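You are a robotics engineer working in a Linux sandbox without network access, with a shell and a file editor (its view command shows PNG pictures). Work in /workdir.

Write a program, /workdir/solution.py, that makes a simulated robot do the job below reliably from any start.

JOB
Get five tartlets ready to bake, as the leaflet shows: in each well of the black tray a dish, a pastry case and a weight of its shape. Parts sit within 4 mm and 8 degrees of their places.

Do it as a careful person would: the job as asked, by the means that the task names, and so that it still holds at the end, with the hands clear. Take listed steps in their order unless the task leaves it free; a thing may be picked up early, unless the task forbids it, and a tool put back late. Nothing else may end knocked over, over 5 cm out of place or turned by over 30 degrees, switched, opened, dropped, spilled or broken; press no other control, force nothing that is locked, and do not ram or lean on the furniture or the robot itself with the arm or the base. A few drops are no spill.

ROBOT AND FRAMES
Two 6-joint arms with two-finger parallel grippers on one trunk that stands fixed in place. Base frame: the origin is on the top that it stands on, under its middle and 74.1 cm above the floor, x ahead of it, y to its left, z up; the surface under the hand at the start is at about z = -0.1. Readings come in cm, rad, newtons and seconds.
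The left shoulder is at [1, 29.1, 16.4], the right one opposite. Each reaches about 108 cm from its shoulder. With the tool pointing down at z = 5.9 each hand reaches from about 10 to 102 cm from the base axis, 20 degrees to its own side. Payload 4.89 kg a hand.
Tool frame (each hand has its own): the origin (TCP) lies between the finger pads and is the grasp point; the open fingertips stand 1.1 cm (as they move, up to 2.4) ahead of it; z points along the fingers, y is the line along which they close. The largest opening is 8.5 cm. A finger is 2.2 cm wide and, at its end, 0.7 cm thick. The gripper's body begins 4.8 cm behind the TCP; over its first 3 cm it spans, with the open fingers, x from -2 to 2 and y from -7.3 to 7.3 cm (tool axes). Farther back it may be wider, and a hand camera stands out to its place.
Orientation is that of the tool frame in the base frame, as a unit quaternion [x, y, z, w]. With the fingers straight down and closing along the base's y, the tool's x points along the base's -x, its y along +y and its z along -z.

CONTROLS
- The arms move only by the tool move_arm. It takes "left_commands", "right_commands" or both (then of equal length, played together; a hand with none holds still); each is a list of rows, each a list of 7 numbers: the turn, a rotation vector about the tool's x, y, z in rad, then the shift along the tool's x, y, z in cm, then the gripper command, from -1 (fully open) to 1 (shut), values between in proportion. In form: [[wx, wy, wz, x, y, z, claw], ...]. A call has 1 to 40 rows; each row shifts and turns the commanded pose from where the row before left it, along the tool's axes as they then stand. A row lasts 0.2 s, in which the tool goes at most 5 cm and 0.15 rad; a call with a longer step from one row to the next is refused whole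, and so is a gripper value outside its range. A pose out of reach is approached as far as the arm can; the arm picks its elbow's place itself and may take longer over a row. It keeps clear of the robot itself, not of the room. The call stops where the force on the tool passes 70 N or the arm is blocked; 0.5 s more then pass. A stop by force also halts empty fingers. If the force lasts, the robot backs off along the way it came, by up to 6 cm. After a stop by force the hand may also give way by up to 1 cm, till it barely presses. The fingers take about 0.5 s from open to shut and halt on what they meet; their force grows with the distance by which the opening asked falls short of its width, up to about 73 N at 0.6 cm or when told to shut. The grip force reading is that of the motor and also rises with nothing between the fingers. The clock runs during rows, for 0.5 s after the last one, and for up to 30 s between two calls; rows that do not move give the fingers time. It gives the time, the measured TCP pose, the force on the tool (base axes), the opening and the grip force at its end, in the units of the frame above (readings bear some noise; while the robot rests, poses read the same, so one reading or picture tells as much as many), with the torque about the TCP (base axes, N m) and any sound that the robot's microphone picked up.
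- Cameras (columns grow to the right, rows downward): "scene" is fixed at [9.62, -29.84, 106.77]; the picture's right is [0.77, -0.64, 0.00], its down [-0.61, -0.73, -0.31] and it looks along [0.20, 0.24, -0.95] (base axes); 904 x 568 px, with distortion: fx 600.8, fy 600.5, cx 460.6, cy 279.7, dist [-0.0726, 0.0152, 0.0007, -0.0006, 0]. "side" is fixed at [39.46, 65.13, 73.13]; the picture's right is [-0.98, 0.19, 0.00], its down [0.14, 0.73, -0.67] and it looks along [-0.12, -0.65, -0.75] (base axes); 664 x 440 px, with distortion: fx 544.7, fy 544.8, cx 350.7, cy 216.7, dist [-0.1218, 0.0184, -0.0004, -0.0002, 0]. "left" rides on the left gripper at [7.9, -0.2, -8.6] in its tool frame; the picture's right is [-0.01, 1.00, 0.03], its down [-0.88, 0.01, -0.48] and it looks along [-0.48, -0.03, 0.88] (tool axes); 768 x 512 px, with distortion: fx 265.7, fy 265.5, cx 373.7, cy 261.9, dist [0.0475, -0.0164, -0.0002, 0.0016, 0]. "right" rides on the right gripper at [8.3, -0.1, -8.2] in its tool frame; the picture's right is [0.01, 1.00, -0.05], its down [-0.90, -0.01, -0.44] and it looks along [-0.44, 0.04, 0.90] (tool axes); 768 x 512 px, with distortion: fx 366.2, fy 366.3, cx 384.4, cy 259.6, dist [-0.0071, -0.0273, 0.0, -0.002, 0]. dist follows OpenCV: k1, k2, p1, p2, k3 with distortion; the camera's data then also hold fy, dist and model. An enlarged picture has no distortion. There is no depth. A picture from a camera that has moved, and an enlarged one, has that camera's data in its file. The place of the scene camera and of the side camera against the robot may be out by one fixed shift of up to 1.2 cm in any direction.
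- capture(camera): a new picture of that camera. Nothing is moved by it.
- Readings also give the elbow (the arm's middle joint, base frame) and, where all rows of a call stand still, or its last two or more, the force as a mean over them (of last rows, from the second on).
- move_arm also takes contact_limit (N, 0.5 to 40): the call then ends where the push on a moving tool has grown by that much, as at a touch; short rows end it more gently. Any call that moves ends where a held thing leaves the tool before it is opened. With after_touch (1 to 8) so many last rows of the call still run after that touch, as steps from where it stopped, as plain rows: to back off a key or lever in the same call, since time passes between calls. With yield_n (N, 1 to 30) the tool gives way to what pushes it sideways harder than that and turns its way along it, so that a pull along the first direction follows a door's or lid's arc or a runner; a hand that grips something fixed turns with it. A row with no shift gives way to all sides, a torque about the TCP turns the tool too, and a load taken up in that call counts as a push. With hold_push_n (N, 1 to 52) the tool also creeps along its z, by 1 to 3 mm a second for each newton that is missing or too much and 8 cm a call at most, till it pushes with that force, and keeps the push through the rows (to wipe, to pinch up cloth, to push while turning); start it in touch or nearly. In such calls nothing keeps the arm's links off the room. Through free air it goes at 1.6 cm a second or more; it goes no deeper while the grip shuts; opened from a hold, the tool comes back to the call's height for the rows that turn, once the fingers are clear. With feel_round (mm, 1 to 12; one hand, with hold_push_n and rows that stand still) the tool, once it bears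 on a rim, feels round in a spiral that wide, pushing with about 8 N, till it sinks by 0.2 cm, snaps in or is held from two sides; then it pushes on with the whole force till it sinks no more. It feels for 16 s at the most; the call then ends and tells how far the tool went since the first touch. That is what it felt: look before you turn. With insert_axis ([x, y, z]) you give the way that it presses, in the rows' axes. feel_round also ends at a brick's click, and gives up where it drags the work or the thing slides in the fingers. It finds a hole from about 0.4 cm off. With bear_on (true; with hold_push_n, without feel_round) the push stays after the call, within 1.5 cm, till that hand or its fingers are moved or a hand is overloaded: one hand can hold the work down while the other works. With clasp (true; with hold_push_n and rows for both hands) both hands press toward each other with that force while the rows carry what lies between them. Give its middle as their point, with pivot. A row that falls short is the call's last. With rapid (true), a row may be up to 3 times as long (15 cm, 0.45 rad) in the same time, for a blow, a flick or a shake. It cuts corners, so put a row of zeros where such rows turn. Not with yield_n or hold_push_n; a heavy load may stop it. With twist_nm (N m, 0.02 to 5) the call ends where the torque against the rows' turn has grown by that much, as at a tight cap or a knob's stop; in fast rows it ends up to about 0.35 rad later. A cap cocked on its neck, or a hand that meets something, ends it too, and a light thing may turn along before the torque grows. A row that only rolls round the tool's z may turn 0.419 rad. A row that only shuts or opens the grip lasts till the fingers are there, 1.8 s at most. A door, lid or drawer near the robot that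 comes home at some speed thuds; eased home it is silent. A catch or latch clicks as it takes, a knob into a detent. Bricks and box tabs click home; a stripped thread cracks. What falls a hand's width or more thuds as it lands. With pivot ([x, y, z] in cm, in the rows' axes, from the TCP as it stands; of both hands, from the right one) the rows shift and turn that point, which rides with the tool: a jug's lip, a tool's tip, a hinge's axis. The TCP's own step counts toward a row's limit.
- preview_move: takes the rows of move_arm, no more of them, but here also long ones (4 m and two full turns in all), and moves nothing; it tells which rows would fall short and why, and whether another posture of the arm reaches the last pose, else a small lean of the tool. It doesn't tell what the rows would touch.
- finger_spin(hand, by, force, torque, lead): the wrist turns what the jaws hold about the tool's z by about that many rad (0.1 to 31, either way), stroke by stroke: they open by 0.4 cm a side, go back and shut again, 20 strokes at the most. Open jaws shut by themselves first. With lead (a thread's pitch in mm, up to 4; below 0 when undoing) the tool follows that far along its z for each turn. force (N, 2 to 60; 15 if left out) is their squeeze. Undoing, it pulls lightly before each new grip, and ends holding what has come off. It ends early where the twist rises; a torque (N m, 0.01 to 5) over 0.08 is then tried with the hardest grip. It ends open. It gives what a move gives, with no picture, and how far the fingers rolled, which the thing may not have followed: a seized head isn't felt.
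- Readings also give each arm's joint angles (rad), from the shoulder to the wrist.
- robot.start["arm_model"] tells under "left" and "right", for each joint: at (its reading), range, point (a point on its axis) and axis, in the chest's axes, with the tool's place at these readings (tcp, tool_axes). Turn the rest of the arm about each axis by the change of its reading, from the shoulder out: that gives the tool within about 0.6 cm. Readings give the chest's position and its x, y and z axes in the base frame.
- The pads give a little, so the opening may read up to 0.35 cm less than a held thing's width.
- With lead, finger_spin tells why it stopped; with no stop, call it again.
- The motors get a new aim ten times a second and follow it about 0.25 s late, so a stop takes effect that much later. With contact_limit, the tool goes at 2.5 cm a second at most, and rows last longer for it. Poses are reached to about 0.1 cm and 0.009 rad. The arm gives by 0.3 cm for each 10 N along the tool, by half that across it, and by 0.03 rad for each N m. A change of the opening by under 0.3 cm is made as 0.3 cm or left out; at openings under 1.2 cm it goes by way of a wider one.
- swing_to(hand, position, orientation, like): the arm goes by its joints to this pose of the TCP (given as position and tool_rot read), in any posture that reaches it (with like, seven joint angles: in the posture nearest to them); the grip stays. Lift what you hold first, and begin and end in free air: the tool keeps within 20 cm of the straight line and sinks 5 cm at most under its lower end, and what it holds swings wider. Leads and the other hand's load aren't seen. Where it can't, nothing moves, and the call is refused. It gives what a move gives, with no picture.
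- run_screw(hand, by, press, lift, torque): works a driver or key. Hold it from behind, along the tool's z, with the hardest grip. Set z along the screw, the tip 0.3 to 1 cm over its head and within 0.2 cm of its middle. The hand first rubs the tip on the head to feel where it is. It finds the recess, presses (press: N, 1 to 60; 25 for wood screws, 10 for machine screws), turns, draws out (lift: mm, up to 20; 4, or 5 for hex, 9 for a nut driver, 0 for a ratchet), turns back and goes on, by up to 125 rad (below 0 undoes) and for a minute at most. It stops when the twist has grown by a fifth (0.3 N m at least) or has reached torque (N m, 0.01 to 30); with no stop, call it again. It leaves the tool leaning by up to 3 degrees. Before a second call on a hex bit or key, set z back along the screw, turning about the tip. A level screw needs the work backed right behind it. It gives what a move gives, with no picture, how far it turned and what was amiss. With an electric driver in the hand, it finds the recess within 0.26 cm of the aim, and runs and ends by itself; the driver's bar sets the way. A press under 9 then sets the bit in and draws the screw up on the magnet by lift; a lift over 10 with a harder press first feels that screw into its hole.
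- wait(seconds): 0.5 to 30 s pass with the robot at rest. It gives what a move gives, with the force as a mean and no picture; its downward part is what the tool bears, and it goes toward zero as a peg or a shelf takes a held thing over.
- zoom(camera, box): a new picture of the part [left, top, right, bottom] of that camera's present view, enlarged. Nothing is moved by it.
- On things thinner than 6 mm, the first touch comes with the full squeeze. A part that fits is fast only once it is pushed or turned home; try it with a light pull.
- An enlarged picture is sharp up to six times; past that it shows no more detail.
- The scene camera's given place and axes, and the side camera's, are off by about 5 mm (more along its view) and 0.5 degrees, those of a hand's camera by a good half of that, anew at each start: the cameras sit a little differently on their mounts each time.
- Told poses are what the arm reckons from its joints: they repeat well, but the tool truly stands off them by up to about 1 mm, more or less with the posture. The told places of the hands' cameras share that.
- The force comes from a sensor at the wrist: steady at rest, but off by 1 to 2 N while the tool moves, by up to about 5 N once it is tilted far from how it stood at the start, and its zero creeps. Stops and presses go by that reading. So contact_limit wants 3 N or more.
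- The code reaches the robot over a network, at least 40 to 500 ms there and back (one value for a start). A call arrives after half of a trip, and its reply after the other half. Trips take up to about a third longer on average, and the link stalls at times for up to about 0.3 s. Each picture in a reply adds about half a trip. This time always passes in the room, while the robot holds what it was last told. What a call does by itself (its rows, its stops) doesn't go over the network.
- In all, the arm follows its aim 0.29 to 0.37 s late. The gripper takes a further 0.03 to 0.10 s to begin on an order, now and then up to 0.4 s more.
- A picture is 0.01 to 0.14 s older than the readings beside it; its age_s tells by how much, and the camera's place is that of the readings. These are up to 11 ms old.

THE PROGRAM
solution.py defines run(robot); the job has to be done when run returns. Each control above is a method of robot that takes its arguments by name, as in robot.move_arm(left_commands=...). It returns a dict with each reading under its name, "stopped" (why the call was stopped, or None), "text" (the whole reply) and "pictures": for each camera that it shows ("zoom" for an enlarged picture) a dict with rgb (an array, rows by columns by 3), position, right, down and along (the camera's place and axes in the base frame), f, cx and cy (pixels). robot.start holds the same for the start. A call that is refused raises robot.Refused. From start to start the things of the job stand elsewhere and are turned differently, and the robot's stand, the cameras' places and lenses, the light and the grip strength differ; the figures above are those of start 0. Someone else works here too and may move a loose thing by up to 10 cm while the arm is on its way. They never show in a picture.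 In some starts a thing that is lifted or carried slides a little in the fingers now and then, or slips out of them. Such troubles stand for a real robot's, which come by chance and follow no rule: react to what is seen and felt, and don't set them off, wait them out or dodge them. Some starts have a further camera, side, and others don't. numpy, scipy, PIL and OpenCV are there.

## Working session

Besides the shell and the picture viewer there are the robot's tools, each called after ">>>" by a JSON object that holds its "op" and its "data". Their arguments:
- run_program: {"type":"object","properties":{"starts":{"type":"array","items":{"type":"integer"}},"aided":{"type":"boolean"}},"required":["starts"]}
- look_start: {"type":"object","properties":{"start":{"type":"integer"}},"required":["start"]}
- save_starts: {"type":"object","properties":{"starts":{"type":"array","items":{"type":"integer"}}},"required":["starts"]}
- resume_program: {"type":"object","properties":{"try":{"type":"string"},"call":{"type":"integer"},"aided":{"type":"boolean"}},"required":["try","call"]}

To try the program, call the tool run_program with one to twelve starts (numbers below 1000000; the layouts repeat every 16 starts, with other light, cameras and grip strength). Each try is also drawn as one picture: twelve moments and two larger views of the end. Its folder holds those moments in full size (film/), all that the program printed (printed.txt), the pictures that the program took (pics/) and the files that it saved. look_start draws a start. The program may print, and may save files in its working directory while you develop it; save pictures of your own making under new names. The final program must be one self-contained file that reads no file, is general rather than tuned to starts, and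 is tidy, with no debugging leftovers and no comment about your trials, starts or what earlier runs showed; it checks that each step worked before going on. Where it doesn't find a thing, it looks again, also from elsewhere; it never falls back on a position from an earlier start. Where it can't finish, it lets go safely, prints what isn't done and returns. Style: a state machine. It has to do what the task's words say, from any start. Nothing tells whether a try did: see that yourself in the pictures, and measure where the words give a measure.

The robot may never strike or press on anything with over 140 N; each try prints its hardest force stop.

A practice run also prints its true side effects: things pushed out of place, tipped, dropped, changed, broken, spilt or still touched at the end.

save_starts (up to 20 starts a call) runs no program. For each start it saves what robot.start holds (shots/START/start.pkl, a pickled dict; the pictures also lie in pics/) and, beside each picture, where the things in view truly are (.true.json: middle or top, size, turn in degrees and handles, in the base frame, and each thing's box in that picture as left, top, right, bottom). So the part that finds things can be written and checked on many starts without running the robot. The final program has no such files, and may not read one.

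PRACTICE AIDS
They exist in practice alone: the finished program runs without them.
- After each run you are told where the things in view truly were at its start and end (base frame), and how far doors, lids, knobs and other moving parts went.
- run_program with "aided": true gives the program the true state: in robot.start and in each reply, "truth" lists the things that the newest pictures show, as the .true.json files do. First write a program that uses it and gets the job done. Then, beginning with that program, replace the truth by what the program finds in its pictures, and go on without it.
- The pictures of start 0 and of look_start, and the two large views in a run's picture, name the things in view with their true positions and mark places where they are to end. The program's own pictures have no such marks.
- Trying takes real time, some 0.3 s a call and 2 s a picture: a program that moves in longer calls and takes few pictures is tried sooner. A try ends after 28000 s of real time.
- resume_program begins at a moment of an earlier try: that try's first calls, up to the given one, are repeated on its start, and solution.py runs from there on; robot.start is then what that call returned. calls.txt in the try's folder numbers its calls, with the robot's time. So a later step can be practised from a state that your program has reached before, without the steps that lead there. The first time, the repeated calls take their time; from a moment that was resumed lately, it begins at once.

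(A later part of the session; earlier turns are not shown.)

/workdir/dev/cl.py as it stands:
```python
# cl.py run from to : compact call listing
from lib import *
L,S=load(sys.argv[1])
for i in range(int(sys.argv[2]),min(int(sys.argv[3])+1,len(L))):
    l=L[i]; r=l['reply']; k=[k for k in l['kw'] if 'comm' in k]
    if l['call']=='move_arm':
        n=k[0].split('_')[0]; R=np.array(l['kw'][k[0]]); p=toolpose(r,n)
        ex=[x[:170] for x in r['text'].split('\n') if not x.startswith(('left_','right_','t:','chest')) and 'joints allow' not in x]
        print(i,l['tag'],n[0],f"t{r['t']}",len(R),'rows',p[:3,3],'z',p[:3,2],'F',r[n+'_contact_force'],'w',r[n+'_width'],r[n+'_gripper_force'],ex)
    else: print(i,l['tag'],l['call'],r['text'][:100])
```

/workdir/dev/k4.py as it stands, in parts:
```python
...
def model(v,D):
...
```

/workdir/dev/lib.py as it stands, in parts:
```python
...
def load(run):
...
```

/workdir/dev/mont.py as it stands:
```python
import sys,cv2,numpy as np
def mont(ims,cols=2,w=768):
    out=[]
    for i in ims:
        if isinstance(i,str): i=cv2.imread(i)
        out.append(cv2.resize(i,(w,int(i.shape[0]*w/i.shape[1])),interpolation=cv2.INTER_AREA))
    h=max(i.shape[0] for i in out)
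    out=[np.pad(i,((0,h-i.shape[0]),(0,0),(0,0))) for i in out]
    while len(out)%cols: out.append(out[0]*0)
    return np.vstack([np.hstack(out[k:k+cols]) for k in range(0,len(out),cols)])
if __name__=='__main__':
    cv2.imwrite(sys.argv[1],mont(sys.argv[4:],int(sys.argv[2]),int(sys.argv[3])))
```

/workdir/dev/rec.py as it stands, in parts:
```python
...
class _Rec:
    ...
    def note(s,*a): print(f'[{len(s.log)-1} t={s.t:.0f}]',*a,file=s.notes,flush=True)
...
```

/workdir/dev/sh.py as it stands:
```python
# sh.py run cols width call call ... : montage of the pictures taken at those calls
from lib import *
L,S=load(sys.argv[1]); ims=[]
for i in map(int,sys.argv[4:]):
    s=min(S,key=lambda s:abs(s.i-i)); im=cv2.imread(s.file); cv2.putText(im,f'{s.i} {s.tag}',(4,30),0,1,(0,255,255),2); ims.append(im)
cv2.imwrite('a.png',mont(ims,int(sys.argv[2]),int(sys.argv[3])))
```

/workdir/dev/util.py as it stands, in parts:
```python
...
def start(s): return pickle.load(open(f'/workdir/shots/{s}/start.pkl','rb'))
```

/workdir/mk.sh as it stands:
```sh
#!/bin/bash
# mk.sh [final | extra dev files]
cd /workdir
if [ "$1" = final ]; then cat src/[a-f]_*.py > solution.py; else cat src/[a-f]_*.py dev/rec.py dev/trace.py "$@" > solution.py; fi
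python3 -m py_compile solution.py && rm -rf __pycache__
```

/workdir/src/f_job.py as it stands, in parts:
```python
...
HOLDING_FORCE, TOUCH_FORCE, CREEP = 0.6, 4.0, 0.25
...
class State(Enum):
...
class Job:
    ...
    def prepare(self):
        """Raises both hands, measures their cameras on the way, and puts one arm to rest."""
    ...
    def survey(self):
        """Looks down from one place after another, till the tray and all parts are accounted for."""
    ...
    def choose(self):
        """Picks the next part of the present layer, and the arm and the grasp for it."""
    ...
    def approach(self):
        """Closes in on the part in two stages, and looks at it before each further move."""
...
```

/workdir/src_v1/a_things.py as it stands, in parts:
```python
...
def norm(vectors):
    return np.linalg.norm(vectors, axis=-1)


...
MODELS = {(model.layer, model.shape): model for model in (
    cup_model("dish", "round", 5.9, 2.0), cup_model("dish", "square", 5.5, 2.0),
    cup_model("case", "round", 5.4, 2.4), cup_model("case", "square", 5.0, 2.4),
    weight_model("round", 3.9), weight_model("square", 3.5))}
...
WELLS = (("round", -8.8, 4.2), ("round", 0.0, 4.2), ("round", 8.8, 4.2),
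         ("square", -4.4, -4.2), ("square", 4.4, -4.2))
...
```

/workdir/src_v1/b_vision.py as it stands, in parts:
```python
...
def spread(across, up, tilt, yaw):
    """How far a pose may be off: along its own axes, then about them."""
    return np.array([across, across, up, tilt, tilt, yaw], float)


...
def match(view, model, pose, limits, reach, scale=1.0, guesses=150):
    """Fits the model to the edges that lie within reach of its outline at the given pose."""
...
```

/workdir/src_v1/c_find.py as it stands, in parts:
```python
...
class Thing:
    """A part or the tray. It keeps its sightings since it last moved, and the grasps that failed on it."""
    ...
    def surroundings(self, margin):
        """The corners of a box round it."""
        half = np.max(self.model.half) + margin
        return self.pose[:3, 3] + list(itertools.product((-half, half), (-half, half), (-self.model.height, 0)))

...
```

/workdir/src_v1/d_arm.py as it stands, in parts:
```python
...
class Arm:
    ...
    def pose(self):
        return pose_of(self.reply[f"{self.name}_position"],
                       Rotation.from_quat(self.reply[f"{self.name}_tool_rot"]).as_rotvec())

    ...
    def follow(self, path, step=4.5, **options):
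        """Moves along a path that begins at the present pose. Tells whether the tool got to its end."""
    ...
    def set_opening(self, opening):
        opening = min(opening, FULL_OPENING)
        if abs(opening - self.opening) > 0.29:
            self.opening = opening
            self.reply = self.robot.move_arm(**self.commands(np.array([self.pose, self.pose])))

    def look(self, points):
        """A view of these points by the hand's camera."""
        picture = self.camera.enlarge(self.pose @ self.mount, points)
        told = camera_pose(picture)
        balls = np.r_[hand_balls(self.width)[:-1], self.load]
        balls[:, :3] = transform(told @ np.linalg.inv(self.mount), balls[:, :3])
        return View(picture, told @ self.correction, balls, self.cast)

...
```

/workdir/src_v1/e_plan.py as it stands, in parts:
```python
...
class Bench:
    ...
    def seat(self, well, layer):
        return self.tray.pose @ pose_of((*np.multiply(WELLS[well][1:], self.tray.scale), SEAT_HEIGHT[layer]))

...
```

```bash
cd /workdir/dev; export OMP_NUM_THREADS=1 OPENBLAS_NUM_THREADS=1; tail -c 600 ../runs/014_start61/printed.txt; python3 - <<'E'
from lib import *
for r in ('014_start61','014_start62'):
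    L,S=load(r); keys=set(); names=set()
    for l in L:
        for t in l['reply'].get('truth') or []: keys|=set(t); names.add(t['name'])
        keys|={'R:'+k for k in l['reply']}
    print(keys,names)
    # large forces
    for i,l in enumerate(L):
        if l['call']=='move_arm':
            n=[k for k in l['kw'] if 'comm' in k][0].split('_')[0]; F=l['reply'][n+'_contact_force']
            if norm(np.array(F))>3.0 or l['reply']['stopped']: print(i,l['tag'],l['extra']['part'],F,l['reply'][n+'_width'],l['reply'][n+'_gripper_force'],(l['reply']['stopped'] or '')[:200])
E
```

```text
Setback: the round dish has to be found again: it isn't where it was.
All five tartlets are ready to bake.
{'R:stopped in row 1 (left hand)', 'R:2.98 times; it has an f, cx and cy of its own', 'R:right_elbow', 'R:1.47 times; it has an f, cx and cy of its own', 'R:right_position', 'R:left_joint angles', 'R:right_mean force', 'yaw', 'R:2.13 times; it has an f, cx and cy of its own', 'R:1.11 times; it has an f, cx and cy of its own', 'R:1.39 times; it has an f, cx and cy of its own', 'R:4.01 times; it has an f, cx and cy of its own', 'R:1.14 times; it has an f, cx and cy of its own', 'tilt', 'R:right_tool_rot', 'R:2.48 times; it has an f, cx and cy of its own', "R:left joints allow a turn about the tool's z of", 'R:left_mean force', 'R:1.48 times; it has an f, cx and cy of its own', 'R:truth', 'R:2.77 times; it has an f, cx and cy of its own', 'R:3.08 times; it has an f, cx and cy of its own', 'R:3.31 times; it has an f, cx and cy of its own', 'R:2.58 times; it has an f, cx and cy of its own', 'R:2.55 times; it has an f, cx and cy of its own', 'R:arm_model', 'R:2.67 times; it has an f, cx and cy of its own', 'R:3.40 times; it has an f, cx and cy of its own', 'R:1.81 times; it has an f, cx and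 cy of its own', 'R:2.81 times; it has an f, cx and cy of its own', 'R:right_joint angles', 'R:left_width', 'R:every row is in reach', 'R:2.29 times; it has an f, cx and cy of its own', 'centre', 'R:right_gripper_force', 'R:2.85 times; it has an f, cx and cy of its own', 'name', 'R:3.10 times; it has an f, cx and cy of its own', 'R:3.98 times; it has an f, cx and cy of its own', 'R:2.74 times; it has an f, cx and cy of its own', 'R:2.64 times; it has an f, cx and cy of its own', 'R:1.40 times; it has an f, cx and cy of its own', 'R:2.19 times; it has an f, cx and cy of its own', 'R:chest axes', 'R:chest position', 'R:3.32 times; it has an f, cx and cy of its own', 'R:2.57 times; it has an f, cx and cy of its own', 'R:right_torque', 'R:2.66 times; it has an f, cx and cy of its own', 'R:text', 'R:2.54 times; it has an f, cx and cy of its own', 'R:3.74 times; it has an f, cx and cy of its own', 'R:left_gripper_force', 'R:3.75 times; it has an f, cx and cy of its own', 'R:3.38 times; it has an f, cx and cy of its own', 'R:1.99 times; it has an f, cx and cy of its own', 'R:2.91 times; it has an f, cx and cy of its own', 'R:1.04 times; it has an f, cx and cy of its own', 'R:3.45 times; it has an f, cx and cy of its own', 'R:3.19 times; it has an f, cx and cy of its own', 'R:left_torque', 'R:1.64 times; it has an f, cx and cy of its own', "R:right joints allow a turn about the tool's z of", 'R:left_contact_force', 'R:left_tool_rot', 'R:2.89 times; it has an f, cx and cy of its own', 'R:right_width', 'R:3.78 times; it has an f, cx and cy of its own', 'R:3.50 times; it has an f, cx and cy of its own', 'foot_top_z', 'R:1.63 times; it has an f, cx and cy of its own', 'R:left_position', 'R:4.02 times; it has an f, cx and cy of its own', 'R:3.92 times; it has an f, cx and cy of its own',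 'R:t', 'size', 'R:right_contact_force', 'R:1.88 times; it has an f, cx and cy of its own', 'R:left_elbow', 'R:3.28 times; it has an f, cx and cy of its own', 'R:3.20 times; it has an f, cx and cy of its own', 'R:stopped', 'R:3.05 times; it has an f, cx and cy of its own'} {'square pastry weight', 'square tartlet dish', 'round tartlet dish', 'tartlet tray', 'round pastry weight', 'round pastry case', 'square pastry case'}
125 grasp ('dish', 'round') [1.1, -1.8, 5.0] 5.81 24.1 
152 grasp ('case', 'square') [-0.1, -0.3, 4.3] 4.41 5.0 
175 grasp ('case', 'square') [0.2, -0.1, 1.4] 4.48 0.0 stopped in row 1 (left hand): the held thing left the tool; the commanded pose is now the measured one
{'R:2.40 times; it has an f, cx and cy of its own', 'R:2.59 times; it has an f, cx and cy of its own', 'R:2.23 times; it has an f, cx and cy of its own', 'R:1.44 times; it has an f, cx and cy of its own', 'R:stopped in row 1 (left hand)', 'R:stopped in row 1 (right hand)', 'R:3.23 times; it has an f, cx and cy of its own', 'R:2.98 times; it has an f, cx and cy of its own', 'R:right_elbow', 'R:1.47 times; it has an f, cx and cy of its own', 'R:right_position', 'R:left_joint angles', 'R:2.37 times; it has an f, cx and cy of its own', 'R:3.87 times; it has an f, cx and cy of its own', 'R:right_mean force', 'yaw', 'R:3.36 times; it has an f, cx and cy of its own', 'R:1.14 times; it has an f, cx and cy of its own', 'tilt', 'R:right_tool_rot', 'R:2.35 times; it has an f, cx and cy of its own', 'R:2.63 times; it has an f, cx and cy of its own', 'R:2.20 times; it has an f, cx and cy of its own', "R:left joints allow a turn about the tool's z of", 'R:left_mean force', 'R:3.62 times; it has an f, cx and cy of its own', 'R:1.48 times; it has an f, cx and cy of its own', 'R:2.70 times; it has an f,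 cx and cy of its own', 'R:2.84 times; it has an f, cx and cy of its own', 'R:truth', 'R:1.15 times; it has an f, cx and cy of its own', 'R:1.18 times; it has an f, cx and cy of its own', 'R:3.31 times; it has an f, cx and cy of its own', 'R:arm_model', 'R:1.98 times; it has an f, cx and cy of its own', 'R:3.06 times; it has an f, cx and cy of its own', 'R:2.81 times; it has an f, cx and cy of its own', 'R:right_joint angles', 'R:left_width', 'R:every row is in reach', 'R:1.02 times; it has an f, cx and cy of its own', 'centre', 'R:1.42 times; it has an f, cx and cy of its own', 'R:right_gripper_force', 'name', 'R:3.67 times; it has an f, cx and cy of its own', 'R:2.17 times; it has an f, cx and cy of its own', 'R:2.44 times; it has an f, cx and cy of its own', 'R:2.74 times; it has an f, cx and cy of its own', 'R:2.99 times; it has an f, cx and cy of its own', 'R:3.76 times; it has an f, cx and cy of its own', 'R:2.27 times; it has an f, cx and cy of its own', 'R:2.19 times; it has an f, cx and cy of its own', 'R:1.89 times; it has an f, cx and cy of its own', 'R:chest axes', 'R:chest position', 'R:3.13 times; it has an f, cx and cy of its own', 'R:right_torque', 'R:2.65 times; it has an f, cx and cy of its own', 'R:2.47 times; it has an f, cx and cy of its own', 'R:2.62 times; it has an f, cx and cy of its own', 'R:2.33 times; it has an f, cx and cy of its own', 'R:3.04 times; it has an f, cx and cy of its own', 'R:text', 'R:left_gripper_force', 'R:3.07 times; it has an f, cx and cy of its own', 'R:3.17 times; it has an f, cx and cy of its own', 'R:1.83 times; it has an f, cx and cy of its own', 'R:0.83 times; it has an f, cx and cy of its own', 'R:2.79 times; it has an f, cx and cy of its own', 'R:left_torque', "R:right joints allow a turn about the tool's z of", 'R:left_contact_force',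 'R:3.03 times; it has an f, cx and cy of its own', 'R:3.65 times; it has an f, cx and cy of its own', 'R:left_tool_rot', 'R:3.69 times; it has an f, cx and cy of its own', 'R:right_width', 'foot_top_z', 'R:left_position', 'R:t', 'R:1.46 times; it has an f, cx and cy of its own', 'size', 'R:1.05 times; it has an f, cx and cy of its own', 'R:3.70 times; it has an f, cx and cy of its own', 'R:1.96 times; it has an f, cx and cy of its own', 'R:right_contact_force', 'R:2.80 times; it has an f, cx and cy of its own', 'R:left_elbow', 'R:stopped', 'R:3.29 times; it has an f, cx and cy of its own'} {'square pastry weight', 'square tartlet dish', 'round tartlet dish', 'tartlet tray', 'round pastry weight', 'round pastry case', 'square pastry case'}
130 grasp ('case', 'square') [-0.6, -0.2, 3.7] 4.51 3.2 
163 grasp ('case', 'round') [0.1, 0.3, 0.9] 5.13 1.4 stopped in row 1 (right hand): the held thing left the tool; the commanded pose is now the measured one
164 grasp ('case', 'round') [0.1, 0.7, 1.8] 4.72 4.2 stopped in row 1 (right hand): the held thing left the tool; the commanded pose is now the measured one
187 grasp ('case', 'square') [0.2, 0.2, 0.5] 4.67 0.8 stopped in row 1 (left hand): the held thing left the tool; the commanded pose is now the measured one
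188 grasp ('case', 'square') [0.9, 0.3, 1.0] 4.32 1.4 stopped in row 1 (left hand): the held thing left the tool; the commanded pose is now the measured one
207 grasp ('case', 'round') [0.9, 0.4, 0.1] 5.08 1.3 stopped in row 1 (left hand): the held thing left the tool; the commanded pose is now the measured one
208 grasp ('case', 'round') [0.6, 0.2, 1.5] 4.83 6.2 stopped in row 1 (left hand): the held thing left the tool; the commanded pose is now the measured one
227 grasp ('case', 'round') [0.6, -0.2, 1.0] 5.08 1.3 stopped in row 1 (left hand): the held thing left the tool; the commanded pose is now the measured one
```

```bash
cd /workdir; printf 'def run(robot):\n    print(robot.start.get("t"))\n' > solution.py; sed -n '150,156p;174,179p' runs/014_start61/calls.txt | cut -c1-120; cd dev; python3 cl.py 014_start61 149 160 | cut -c1-150
```

```text
150 230.4 s move_arm
151 231.9 s move_arm
152 233.1 s move_arm
153 235.4 s move_arm
154 235.6 s preview_move
155 238.3 s move_arm
156 238.4 s zoom
174 268.6 s move_arm
175 270.5 s move_arm
176 271.4 s move_arm
177 273.6 s move_arm
178 273.8 s preview_move
179 276.7 s move_arm
149 grasp r t229.3 12 rows [20.3  35.49  4.11] z [-0.01 -0.   -1.  ] F [-0.3, 0.5, 1.0] w 6.75 0.2 []
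150 grasp r t230.4 1 rows [20.3  35.48  4.11] z [-0.01  0.01 -1.  ] F [-0.2, 0.4, 0.5] w 5.14 0.1 []
151 grasp r t231.9 1 rows [20.3  35.48  4.15] z [-0.01  0.01 -1.  ] F [-0.2, 0.9, 1.4] w 4.87 0.7 []
152 grasp r t233.1 1 rows [20.33 35.52  4.23] z [-0.  0. -1.] F [-0.1, -0.3, 4.3] w 4.41 5.0 []
153 grasp r t235.4 8 rows [20.33 35.49 11.21] z [-0.  0. -1.] F [0.1, 0.5, 0.2] w 4.41 4.4 []
154 carry preview_move every row is in reach
155 carry r t238.3 10 rows [20.39 10.86 11.36] z [ 0.  0. -1.] F [0.2, 1.2, 0.6] w 4.41 4.4 []
156 carry zoom 1.14 times; it has an f, cx and cy of its own
157 place r t240.4 6 rows [20.43 10.7   7.06] z [-0.    0.02 -1.  ] F [0.0, 0.4, 0.3] w 4.41 4.0 []
158 place r t243.2 11 rows [20.44 10.78  4.43] z [-0.    0.02 -1.  ] F [0.4, 0.8, 0.5] w 4.41 4.8 []
159 place r t244.3 1 rows [20.43 10.78  4.42] z [-0.    0.02 -1.  ] F [0.5, 0.5, 0.8] w 5.95 0.1 []
160 place r t246.6 8 rows [20.42 10.69 11.51] z [-0.    0.02 -1.  ] F [0.0, 0.8, 0.0] w 5.95 0.1 []
```

>>> {"op": "resume_program", "data": {"try": "014_start61", "call": 153, "aided": true}}

```text
start 61: the program ran to its end; ended at 235 s after 0 calls; force stops 0; side effects: tartlet case is still touched; picture: runs/015_start61/film.png
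truly, at the start (base frame, cm): tartlet tray middle [24.5, 6.3, 0.1], turned -91.0 degrees; round tartlet dish middle [32.3, -33.0, 1.6], turned 114.0 degrees; round pastry case middle [23.0, 23.9, 1.8], turned -136.0 degrees; round pastry weight middle [42.9, -4.6, 2.5], turned -71.0 degrees; round tartlet dish middle [21.8, 51.0, 0.6], turned -47.0 degrees; round pastry case middle [22.0, -24.5, 1.8], turned 31.0 degrees; round pastry weight middle [42.1, 3.1, 2.5], turned 147.0 degrees; round tartlet dish middle [31.8, -12.8, 1.6], turned 10.0 degrees; round pastry case middle [14.4, -11.9, 0.8], turned -88.0 degrees; round pastry weight middle [44.9, -9.8, 2.5], turned 168.0 degrees; square tartlet dish middle [38.7, 46.7, 1.2], turned 37.0 degrees; square pastry case middle [20.2, 35.4, 1.8], turned 32.0 degrees; square pastry weight middle [37.8, 12.9, 2.5], turned -155.0 degrees; square tartlet dish middle [37.2, 36.0, 1.6], turned 38.0 degrees; square pastry case middle [13.6, -25.7, 0.8], turned 178.0 degrees; square pastry weight middle [39.7, 17.2, 2.5], turned -167.0 degrees
truly, at the end (base frame, cm): tartlet tray middle [24.5, 6.3, 0.1], turned -91.0 degrees; round tartlet dish middle [28.4, -2.5, 1.0], turned 127.0 degrees; round pastry case middle [23.1, 23.9, 1.8], turned -136.0 degrees; round pastry weight middle [42.9, -4.6, 2.5], turned -71.0 degrees; round tartlet dish middle [28.9, 15.1, 1.0], turned -49.0 degrees; round pastry case middle [22.0, -24.5, 1.8], turned 31.0 degrees; round pastry weight middle [42.1, 3.1, 2.5], turned 147.0 degrees; round tartlet dish middle [28.6, 6.2, 1.0], turned 10.0 degrees; round pastry case middle [14.4, -11.9, 0.8], turned -88.0 degrees; round pastry weight middle [44.9, -9.8, 2.5], turned 168.0 degrees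; square tartlet dish middle [20.1, 2.1, 1.0], turned -2.0 degrees; square pastry case middle [20.3, 35.5, 8.8], turned 32.0 degrees; square pastry weight middle [37.8, 12.9, 2.5], turned -155.0 degrees; square tartlet dish middle [20.4, 10.8, 1.0], turned 89.0 degrees; square pastry case middle [13.6, -25.7, 0.8], turned 178.0 degrees; square pastry weight middle [39.7, 17.2, 2.5], turned -167.0 degrees
235.4
```

>>> {"op": "resume_program", "data": {"try": "014_start61", "call": 177, "aided": true}}

```text
start 61: the program ran to its end; ended at 274 s after 0 calls; force stops 0; side effects: tartlet case broken; tartlet case is still touched; picture: runs/016_start61/film.png
truly, at the start (base frame, cm): tartlet tray middle [24.5, 6.3, 0.1], turned -91.0 degrees; round tartlet dish middle [32.3, -33.0, 1.6], turned 114.0 degrees; round pastry case middle [23.0, 23.9, 1.8], turned -136.0 degrees; round pastry weight middle [42.9, -4.6, 2.5], turned -71.0 degrees; round tartlet dish middle [21.8, 51.0, 0.6], turned -47.0 degrees; round pastry case middle [22.0, -24.5, 1.8], turned 31.0 degrees; round pastry weight middle [42.1, 3.1, 2.5], turned 147.0 degrees; round tartlet dish middle [31.8, -12.8, 1.6], turned 10.0 degrees; round pastry case middle [14.4, -11.9, 0.8], turned -88.0 degrees; round pastry weight middle [44.9, -9.8, 2.5], turned 168.0 degrees; square tartlet dish middle [38.7, 46.7, 1.2], turned 37.0 degrees; square pastry case middle [20.2, 35.4, 1.8], turned 32.0 degrees; square pastry weight middle [37.8, 12.9, 2.5], turned -155.0 degrees; square tartlet dish middle [37.2, 36.0, 1.6], turned 38.0 degrees; square pastry case middle [13.6, -25.7, 0.8], turned 178.0 degrees; square pastry weight middle [39.7, 17.2, 2.5], turned -167.0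 degrees
truly, at the end (base frame, cm): tartlet tray middle [24.5, 6.3, 0.1], turned -91.0 degrees; round tartlet dish middle [28.4, -2.5, 1.0], turned 127.0 degrees; round pastry case middle [23.1, 23.9, 1.8], turned -136.0 degrees; round pastry weight middle [42.9, -4.6, 2.5], turned -71.0 degrees; round tartlet dish middle [28.9, 15.1, 1.0], turned -49.0 degrees; round pastry case middle [22.0, -24.5, 1.8], turned 31.0 degrees; round pastry weight middle [42.1, 3.1, 2.5], turned 147.0 degrees; round tartlet dish middle [28.6, 6.2, 1.0], turned 10.0 degrees; round pastry case middle [14.4, -11.9, 0.8], turned -88.0 degrees; round pastry weight middle [44.9, -9.8, 2.5], turned 168.0 degrees; square tartlet dish middle [20.1, 2.1, 1.0], turned -2.0 degrees; square pastry case middle [20.4, 10.8, 1.6], turned -1.0 degrees; square pastry weight middle [37.8, 12.9, 2.5], turned -155.0 degrees; square tartlet dish middle [20.4, 10.8, 1.0], turned 89.0 degrees; square pastry case middle [13.7, -25.8, 7.8], turned 178.0 degrees; square pastry weight middle [39.7, 17.2, 2.5], turned -167.0 degrees
273.6
```

```bash
cd /workdir/dev; python3 cl.py 014_start61 172 184 | cut -c1-150; python3 - <<'E'
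from lib import *
L,S=load('014_start61')
print([(s.i,s.tag) for s in S if 146<s.i<260 and s.tag in('carry','check','inspect')])
E
python3 sh.py 014_start61 2 760 156 180 185 252
```

```text
172 grasp l t266.7 11 rows [ 13.65 -25.6    3.13] z [-0. -0. -1.] F [0.6, -0.1, 0.9] w 6.72 0.0 []
173 grasp l t267.7 1 rows [ 13.65 -25.6    3.12] z [-0. -0. -1.] F [0.4, -0.2, 0.8] w 5.11 0.0 []
174 grasp l t268.6 1 rows [ 13.65 -25.61   3.15] z [-0. -0. -1.] F [0.5, -0.4, 1.2] w 4.83 1.0 []
175 grasp l t270.5 1 rows [ 13.64 -25.56   3.01] z [-0.01 -0.   -1.  ] F [0.2, -0.1, 1.4] w 4.48 0.0 ['stopped in row 1 (left hand): the held thing le
176 grasp l t271.4 1 rows [ 13.65 -25.57   3.05] z [-0.01 -0.   -1.  ] F [0.4, -0.3, 2.3] w 4.23 2.3 []
177 grasp l t273.6 8 rows [ 13.75 -25.55  10.09] z [-0.01 -0.   -1.  ] F [0.2, -0.4, 1.2] w 4.23 2.6 []
178 carry preview_move every row is in reach
179 carry l t276.7 11 rows [20.21  2.08 11.56] z [-0. -0. -1.] F [0.2, -0.5, 0.7] w 4.23 2.2 []
180 carry zoom 1.04 times; it has an f, cx and cy of its own
181 place l t278.8 6 rows [20.25  2.42  7.09] z [-0.01 -0.03 -1.  ] F [0.0, -0.3, 0.2] w 4.23 1.5 []
182 place l t281.6 11 rows [20.24  2.39  4.46] z [-0.01 -0.03 -1.  ] F [0.6, -0.2, 0.4] w 4.23 2.4 []
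183 place l t282.7 1 rows [20.24  2.39  4.46] z [-0.01 -0.03 -1.  ] F [0.5, -0.1, 0.6] w 5.92 0.3 []
184 place l t284.9 8 rows [20.27  2.56 11.58] z [-0.01 -0.03 -1.  ] F [0.8, 0.0, 0.1] w 5.92 0.0 []
[(156, 'carry'), (161, 'check'), (180, 'carry'), (185, 'check'), (203, 'carry'), (208, 'check'), (226, 'carry'), (231, 'check'), (245, 'carry'), (250, 'check'), (254, 'inspect')]
```

View /workdir/dev/a.png

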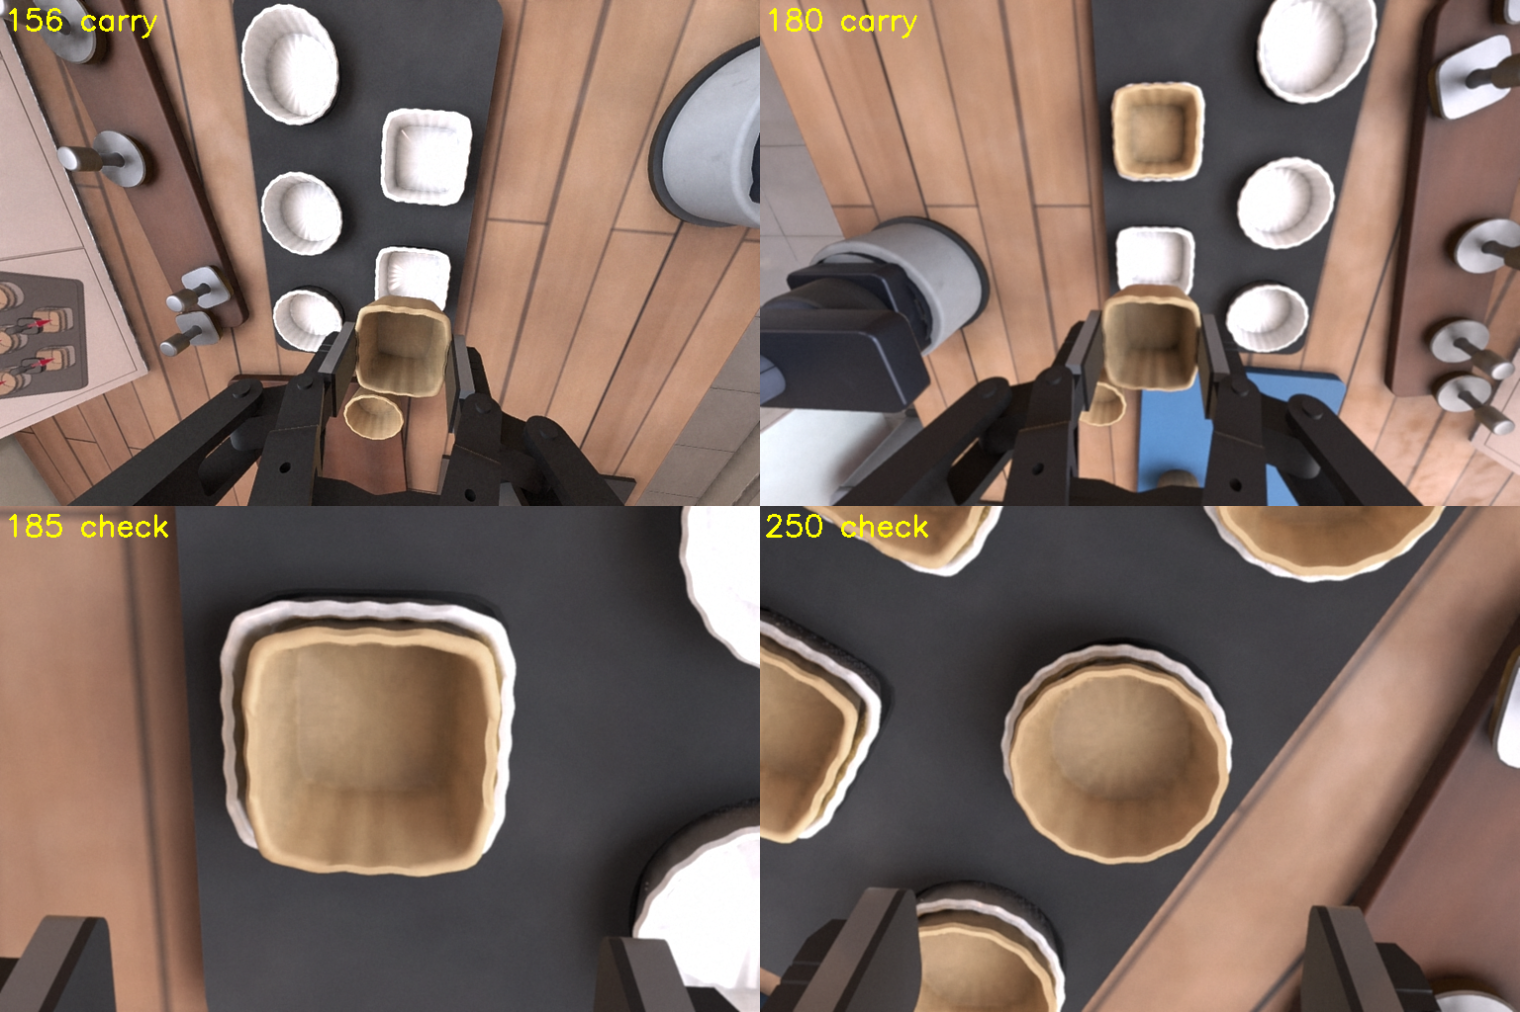

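```bash
cd /workdir; cat > solution.py <<'E'
def run(robot):
    n='left'; o=[]
    for i in range(10):
        r=robot.wait(seconds=0.5); o.append((r[n+'_width'],r[n+'_gripper_force']))
    print(o)
E
cd dev; python3 - <<'E'
from lib import *
for d in sorted(glob.glob('/workdir/runs/01[124]_*')):
    L=pickle.load(open(d+'/log.pkl','rb')); W=[];n_=0; C=[]
    for i,l in enumerate(L):
        if l['call']=='move_arm' and l.get('extra') and l['extra']['part'] and l['tag']=='grasp':
            k=[k for k in l['kw'] if 'comm' in k][0]; n=k.split('_')[0]; R=np.array(l['kw'][k]); r=l['reply']
            if len(R)==1 and l['extra']['part'][0]=='weight': W.append(r[n+'_gripper_force'])
            if len(R)==1 and l['extra']['part'][0]=='case': n_+=bool(r['stopped']); C.append(round(r['t']-[x['reply']['t'] for x in L[:i] if 't' in x['reply']][-1],1))
    sz=[t['size'] for t in L[0]['reply'].get('truth',[]) if 'case' in t['name']]
    print(d[-7:],np.round(np.median(W),1) if W else '',n_,sorted(set(s[0] for s in sz)),C)
E
```

```text
start36  0 [5.0, 5.4] []
start48  0 [5.0, 5.4] [1.1, 1.6, 0.9]
start49 20.5 0 [5.0, 5.4] [1.3, 1.8, 1.1, 1.3, 1.1, 1.3, 1.3, 1.8, 1.3, 1.3, 1.1, 1.1, 1.3, 1.7, 1.5]
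start50 23.3 1 [5.0, 5.4] [1.4, 1.9, 1.4, 1.4, 1.2, 1.4, 1.4, 1.9, 1.4, 1.4, 1.2, 1.5, 1.2, 1.3, 2.0, 1.3]
start51 27.3 0 [5.0, 5.4] [1.5, 1.1, 1.4, 1.3, 1.2, 1.3, 1.3, 1.9, 1.3, 1.4, 1.2, 1.3, 1.4, 1.8, 1.3]
start53 22.0 0 [5.0, 5.4] [1.1, 1.7, 1.1, 1.2, 0.9, 1.6, 1.2, 1.6, 1.6, 1.2, 1.6, 1.2, 1.1, 1.6, 1.2]
start52 22.9 1 [5.0, 5.4] [1.2, 1.6, 1.2, 1.2, 1.6, 1.1, 1.2, 1.6, 1.0, 1.2, 1.2, 1.0, 1.1, 1.1, 1.7, 1.2]
start54 21.9 0 [5.0, 5.4] [1.1, 1.6, 1.1, 1.1, 1.6, 0.9, 1.2, 1.5, 0.9, 1.1, 1.6, 1.1, 1.1, 0.9, 1.2]
start55 35.8 2 [5.0, 5.4] [1.3, 1.9, 1.3, 1.3, 1.9, 1.3, 1.4, 1.8, 1.4, 1.3, 1.4, 1.5, 1.3, 1.3, 1.8, 1.4]
start56 29.6 1 [5.0, 5.4] [1.1, 1.4, 1.1, 1.1, 1.3, 1.0, 1.1, 1.5, 1.0, 1.1, 1.5, 1.1, 1.1, 0.9, 1.0]
start57 21.9 0 [5.0, 5.4] [1.3, 1.8, 1.3, 1.3, 1.1, 1.3, 1.3, 1.8, 1.3, 1.3, 1.7, 1.2, 1.3, 1.7, 1.3]
start58 28.6 1 [5.0, 5.4] [1.3, 1.2, 1.2, 1.4, 1.8, 1.3, 1.2, 1.3, 1.7, 1.3, 1.3, 1.8, 1.2, 1.2, 1.8, 1.3]
start59 24.6 0 [5.0, 5.4] [1.6, 1.3, 1.6, 1.5, 2.1, 1.6, 1.5, 2.1, 1.5, 1.6, 1.3, 1.6, 1.6, 1.4, 1.7]
start60 17.8 1 [5.0, 5.4] [1.3, 1.7, 1.3, 1.3, 1.7, 1.5, 1.9, 1.3, 1.7, 1.3, 1.2, 1.8, 1.3, 1.3, 1.6, 1.1]
start61 26.7 1 [5.0, 5.4] [1.1, 1.5, 1.2, 1.0, 0.9, 1.9, 0.9, 1.1, 1.4, 1.1, 1.1, 1.5, 1.0, 1.1, 1.4, 1.1]
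start62 19.5 7 [5.0, 5.4] [1.5, 1.9, 1.5, 1.5, 1.3, 1.7, 1.1, 1.5, 2.0, 1.6, 1.8, 1.5, 1.3, 1.6, 1.9, 1.4, 2.0, 1.6, 1.5]
start63 24.0 0 [5.0, 5.4] [1.3, 1.7, 1.4, 1.2, 1.9, 1.3, 1.3, 1.7, 1.5, 1.3, 1.1, 1.3, 1.1, 1.3, 1.7, 1.5]
start80 24.6 0 [5.0, 5.4] [1.1, 1.7, 1.2, 1.2, 1.0, 1.2, 1.2, 1.6, 1.2, 1.1, 1.7, 1.2, 1.2, 1.6, 1.9]
start81 18.7 1 [5.0, 5.4] [1.1, 1.5, 1.1, 1.1, 1.6, 1.1, 1.1, 1.5, 1.1, 1.1, 1.6, 1.6, 1.1, 1.6, 0.9, 1.2]
start82 18.5 0 [5.0, 5.4] [1.2, 1.6, 1.2, 1.2, 1.6, 1.2, 1.2, 1.7, 1.2, 1.2, 1.7, 1.2, 1.2, 1.0, 1.2]
start83 31.5 1 [5.0, 5.4] [1.2, 1.6, 1.2, 1.2, 1.2, 1.2, 1.2, 1.6, 1.2, 1.2, 1.0, 1.1, 1.2, 1.0, 1.2]
start84 25.2 1 [5.0, 5.4] [1.5, 1.9, 1.5, 1.5, 1.5, 1.9, 1.5, 1.5, 1.5, 1.9, 1.5, 1.5, 1.5, 1.5, 1.5, 1.5, 1.3, 1.5]
```

>>> {"op": "resume_program", "data": {"try": "014_start61", "call": 175, "aided": true}}

```text
start 61: the program ran to its end; ended at 281 s after 10 calls; force stops 0; side effects: tartlet case broken; tartlet case is still touched; picture: runs/017_start61/film.png
truly, at the start (base frame, cm): tartlet tray middle [24.5, 6.3, 0.1], turned -91.0 degrees; round tartlet dish middle [32.3, -33.0, 1.6], turned 114.0 degrees; round pastry case middle [23.0, 23.9, 1.8], turned -136.0 degrees; round pastry weight middle [42.9, -4.6, 2.5], turned -71.0 degrees; round tartlet dish middle [21.8, 51.0, 0.6], turned -47.0 degrees; round pastry case middle [22.0, -24.5, 1.8], turned 31.0 degrees; round pastry weight middle [42.1, 3.1, 2.5], turned 147.0 degrees; round tartlet dish middle [31.8, -12.8, 1.6], turned 10.0 degrees; round pastry case middle [14.4, -11.9, 0.8], turned -88.0 degrees; round pastry weight middle [44.9, -9.8, 2.5], turned 168.0 degrees; square tartlet dish middle [38.7, 46.7, 1.2], turned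 37.0 degrees; square pastry case middle [20.2, 35.4, 1.8], turned 32.0 degrees; square pastry weight middle [37.8, 12.9, 2.5], turned -155.0 degrees; square tartlet dish middle [37.2, 36.0, 1.6], turned 38.0 degrees; square pastry case middle [13.6, -25.7, 0.8], turned 178.0 degrees; square pastry weight middle [39.7, 17.2, 2.5], turned -167.0 degrees
truly, at the end (base frame, cm): tartlet tray middle [24.5, 6.3, 0.1], turned -91.0 degrees; round tartlet dish middle [28.4, -2.5, 1.0], turned 127.0 degrees; round pastry case middle [23.1, 23.9, 1.8], turned -136.0 degrees; round pastry weight middle [42.9, -4.6, 2.5], turned -71.0 degrees; round tartlet dish middle [28.9, 15.1, 1.0], turned -49.0 degrees; round pastry case middle [22.0, -24.5, 1.8], turned 31.0 degrees; round pastry weight middle [42.1, 3.1, 2.5], turned 147.0 degrees; round tartlet dish middle [28.6, 6.2, 1.0], turned 10.0 degrees; round pastry case middle [14.4, -11.9, 0.8], turned -88.0 degrees; round pastry weight middle [44.9, -9.8, 2.5], turned 168.0 degrees; square tartlet dish middle [20.1, 2.1, 1.0], turned -2.0 degrees; square pastry case middle [20.4, 10.8, 1.6], turned -1.0 degrees; square pastry weight middle [37.8, 12.9, 2.5], turned -155.0 degrees; square tartlet dish middle [20.4, 10.8, 1.0], turned 89.0 degrees; square pastry case middle [13.6, -25.8, 0.8], turned 178.0 degrees; square pastry weight middle [39.7, 17.2, 2.5], turned -167.0 degrees
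[(4.51, 1.0), (4.51, 1.4), (4.51, 1.0), (4.51, 0.3), (4.51, 0.4), (4.51, 1.2), (4.51, 0.8), (4.51, 0.7), (4.51, 1.2), (4.51, 0.9)]
```

```bash
cd /workdir; ls runs | tr '\n' ' '; ls dev | tr '\n' ' '; cd dev; python3 - <<'E'
from lib import *
import os
for d in sorted(glob.glob('/workdir/runs/00*')+glob.glob('/workdir/runs/010*')):
    if not os.path.exists(d+'/log.pkl'): print(d,'nolog'); continue
    L=pickle.load(open(d+'/log.pkl','rb'))
    for i,l in enumerate(L):
        if l['call']=='move_arm':
            for k in [k for k in l['kw'] if 'comm' in k]:
                n=k.split('_')[0]; R=np.array(l['kw'][k]); r=l['reply']
                if len(set(np.round(R[:,6],3)))>2: print(d[-11:],i,len(R),np.round((1-R[[0,1,-1],6])*4.25,2),r[n+'_width'],r[n+'_gripper_force'],r['t'])
E
```

```text
002_start0 003_start16 004_start16 005_start0 005_start4 006_start12 007_start33 007_start34 007_start35 007_start36 007_start37 007_start39 007_start42 007_start43 007_start45 007_start46 008_start12 009_start12 009_start36 010_start12 011_start36 011_start48 011_start49 011_start50 011_start51 011_start53 012_start52 012_start54 012_start55 012_start56 012_start57 012_start58 013_start64 013_start73 014_start59 014_start60 014_start61 014_start62 014_start63 014_start80 014_start81 014_start82 014_start83 014_start84 015_start61 016_start61 017_start61 S.pkl a.png b.png c.png c0.py c1.py c2.py cl.py d0.py d1.py d2.py det.pkl e0.py ed.py exp1.py exp2.py exp3.py exp4.py exp5.py exp_base.py g0.py g1.py h0.py hook1.py hook2.py j.py k0.py k1.py k2.py k3.py k4.py lib.py m0.py m1.py mont.py p0.py pv.py q.py q2.py rec.py sh.py t1.py trace.py truecal.pkl util.py v0.py Traceback (most recent call last):
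  File "<stdin>", line 7, in <module>
KeyError: 'call'
```

```bash
cd /workdir; cat > solution.py <<'E'
import numpy as np
def run(robot):
    n='right'; t=[robot.start['t']]
    def go(ws,dz=0.0,**k):
        rows=[[0,0,0,0,0,dz*(-1)**i,1-w/4.25] for i,w in enumerate(ws)]
        r=robot.move_arm(**{n+'_commands':rows},**k); dt=r['t']-t[0]; t[0]=r['t']
        print(len(ws),'rows to',round(ws[-1],2),'dz',dz,k or '','->',r[n+'_width'],r[n+'_gripper_force'],round(dt,1),[x[:150] for x in r['text'].split('\n') if not x.startswith(('left','right','t:','chest'))] or '')
    go([8.0]); go([7.9]); go([7.8]); go([7.6]); go([7.0]); go([8.0])
    go(list(np.linspace(8,7.55,16)[1:])); go([7.0]); go([8.0])
    go(list(np.linspace(8,7.8,11)[1:])); go([7.0]); go([8.0])
    go(list(np.linspace(8,7.55,17)[1:]),0.02); go([7.0]); go([8.0])
    go(list(np.linspace(8,7.25,16)[1:])); go([6.5]); go([8.0])
    go([7.6,7.9]); go([7.0]); go([8.0]); go([7.6,7.5,7.45])
E
```

```text
(no output)
```

>>> {"op": "resume_program", "data": {"try": "014_start62", "call": 160, "aided": true}}

```text
start 62: the program ran to its end; ended at 349 s after 22 calls; force stops 0; side effects: none; picture: runs/018_start62/film.png
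truly, at the start (base frame, cm): tartlet tray middle [29.3, 4.7, 0.4], turned -84.0 degrees; round tartlet dish middle [34.2, 40.5, 1.8], turned 101.0 degrees; round pastry case middle [39.0, -19.0, 2.0], turned 159.0 degrees; round pastry weight middle [41.0, 18.6, 2.7], turned -146.0 degrees; round tartlet dish middle [20.0, 40.3, 1.8], turned 113.0 degrees; round pastry case middle [27.1, -25.9, 2.0], turned -30.0 degrees; round pastry weight middle [41.1, 13.8, 2.7], turned -114.0 degrees; round tartlet dish middle [25.4, 16.9, 1.9], turned -113.0 degrees; round pastry case middle [24.9, -13.6, 2.0], turned 160.0 degrees; round pastry weight middle [44.2, -2.3, 2.7], turned -30.0 degrees; square tartlet dish middle [25.8, 44.3, 1.8], turned -89.0 degrees; square pastry case middle [34.7, -30.0, 2.0], turned -5.0 degrees; square pastry weight middle [42.5, 3.6, 2.7], turned -37.0 degrees; square tartlet dish middle [33.1, 28.1, 1.8], turned -74.0 degrees; square pastry case middle [15.8, -25.0, 1.0], turned 176.0 degrees; square pastry weight middle [47.6, -6.6, 2.7], turned 81.0 degrees
truly, at the end (base frame, cm): tartlet tray middle [29.3, 4.7, 0.4], turned -84.0 degrees; round tartlet dish middle [34.4, -3.7, 1.2], turned 107.0 degrees; round pastry case middle [39.0, -19.0, 2.0], turned 159.0 degrees; round pastry weight middle [41.0, 18.6, 2.7], turned -146.0 degrees; round tartlet dish middle [33.5, 5.1, 1.2], turned 14.0 degrees; round pastry case middle [31.0, -32.4, 2.0], turned -29.0 degrees; round pastry weight middle [41.1, 13.8, 2.7], turned -114.0 degrees; round tartlet dish middle [32.6, 13.8, 1.2], turned -106.0 degrees; round pastry case middle [24.9, -13.6, 2.0], turned 160.0 degrees; round pastry weight middle [44.2, -2.3, 2.7], turned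 -30.0 degrees; square tartlet dish middle [24.7, 8.5, 1.2], turned -84.0 degrees; square pastry case middle [25.6, -0.2, 1.8], turned 6.0 degrees; square pastry weight middle [42.5, 3.6, 2.7], turned -37.0 degrees; square tartlet dish middle [25.5, -0.2, 1.2], turned -84.0 degrees; square pastry case middle [15.8, -25.0, 1.0], turned 176.0 degrees; square pastry weight middle [47.6, -6.6, 2.7], turned 81.0 degrees
1 rows to 8.0 dz 0.0  -> 7.99 0.1 1.5 
1 rows to 7.9 dz 0.0  -> 7.99 0.0 1.3 
1 rows to 7.8 dz 0.0  -> 7.99 0.1 1.3 
1 rows to 7.6 dz 0.0  -> 7.59 0.0 2.0 
1 rows to 7.0 dz 0.0  -> 6.99 0.1 1.5 
1 rows to 8.0 dz 0.0  -> 7.99 0.0 1.5 
15 rows to 7.55 dz 0.0  -> 7.72 0.1 4.0 
1 rows to 7.0 dz 0.0  -> 6.99 0.1 1.5 
1 rows to 8.0 dz 0.0  -> 7.99 0.0 1.4 
10 rows to 7.8 dz 0.0  -> 7.99 0.1 3.1 
1 rows to 7.0 dz 0.0  -> 6.99 0.1 1.5 
1 rows to 8.0 dz 0.0  -> 7.99 0.0 1.4 
16 rows to 7.55 dz 0.02  -> 7.72 0.1 4.3 
1 rows to 7.0 dz 0.0  -> 6.99 0.0 1.5 
1 rows to 8.0 dz 0.0  -> 7.99 0.1 1.5 
15 rows to 7.25 dz 0.0  -> 7.4 0.0 4.0 
1 rows to 6.5 dz 0.0  -> 6.51 0.1 1.5 
1 rows to 8.0 dz 0.0  -> 7.99 0.2 1.4 
2 rows to 7.9 dz 0.0  -> 7.91 0.1 2.2 
1 rows to 7.0 dz 0.0  -> 6.99 0.2 1.5 
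1 rows to 8.0 dz 0.0  -> 7.99 0.2 1.5 
3 rows to 7.45 dz 0.0  -> 7.56 0.1 1.7
```

```bash
cd /workdir/dev; python3 - <<'E'
from lib import *
L,S=load('014_start61')
for s in S:
    if s.i in(156,161,180,185): print(s.i,[(t['centre'],t['size']) for t in s.truth if t['name']=='square pastry case'])
E
cat > hook3.py <<'E'
def _dent(a,p):
    v=a.look(p.surroundings(1.5)); P=p.pose@J_.plan.spin; best=[]
    for d in np.arange(-0.1,0.7,0.05):
        g=match(v,p.model,P,spread(0.3,0.02,0.002,0.1),0.6,p.scale-d/p.model.grip_width*(Y-0.3*X),40); best.append((g.score,d))
    return round(max(best)[1],2)+0.0
def _hook(R,J):
    global J_; J_=J
    def run():
        J.prepare(); J.survey(); B=J.bench; B.stacks=[[Thing(MODELS['dish',s],B.seat(i,'dish'))] for i,(s,_,_) in enumerate(WELLS)]; J.begun.add('case')
        for k in range(8):
            if not [p for p in B.loose if p.model.layer=='case']: break
            if J.choose() is not State.APPROACH or J.approach() is not State.GRASP: continue
            a,p,way=J.arm,J.plan.part,J.plan.way; a.follow(np.array([a.pose,*way[1:]]),CREEP,contact_limit=TOUCH_FORCE); w=p.model.grip_width*p.scale
            a.set_opening(w+0.9); o=[f'{a.name[0]} {p.model.name} w {w:.2f} d0 {_dent(a,p)}']
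            for name,pat in PATTERNS:
                n=st=0; F=[]
                while n<CYCLES:
                    m=40//len(pat); rows=[[0,0,0,0,0,0,1-(w-x)/4.25] for x in pat]*m
                    r=R.move_arm(**{a.name+'_commands':rows}); F.append(r[a.name+'_gripper_force'])
                    if r['stopped']: st+=1; n+=(int(r['stopped'].split()[3])-1)//len(pat)+1
                    else: n+=m
                    a.opening=0; a.set_opening(w+0.9)
                d=_dent(a,p); o.append(f'{name}: n{n} st{st} F{np.mean(F):.1f} d{d}')
                if d>0.2: break
            R.note('RES',' | '.join(o)); a.follow(way[::-1],1.2); B.loose.remove(p)
    J.run=run
CYCLES=24
PATTERNS=[('.2',(-.11,-.11,-.11,.2,.2)),('.3',(-.01,-.01,-.01,.3,.3)),('.1.4',(-.22,-.22,.09,.09,.4,.4)),('.4',(0,0,0,.4,.4)),('.2.5',(-.1,-.1,.21,.21,.52,.52)),('.5',(0,0,0,.5,.5)),('.6',(0,0,0,.6,.6))]
E
cd ..; ./mk.sh dev/hook3.py
```

```text
156 [([20.3, 10.8, 8.9], [5.0, 5.0, 2.4]), ([13.6, -25.7, 0.8], [5.0, 5.0, 2.4])]
161 [([20.4, 10.8, 1.6], [5.0, 5.0, 2.4]), ([13.6, -25.7, 0.8], [5.0, 5.0, 2.4])]
180 [([20.4, 10.8, 1.6], [5.0, 5.0, 2.4]), ([20.2, 1.9, 9.3], [5.0, 5.0, 2.4])]
185 [([20.4, 10.8, 1.6], [5.0, 5.0, 2.4]), ([20.2, 2.1, 1.6], [5.0, 5.0, 2.4])]
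```

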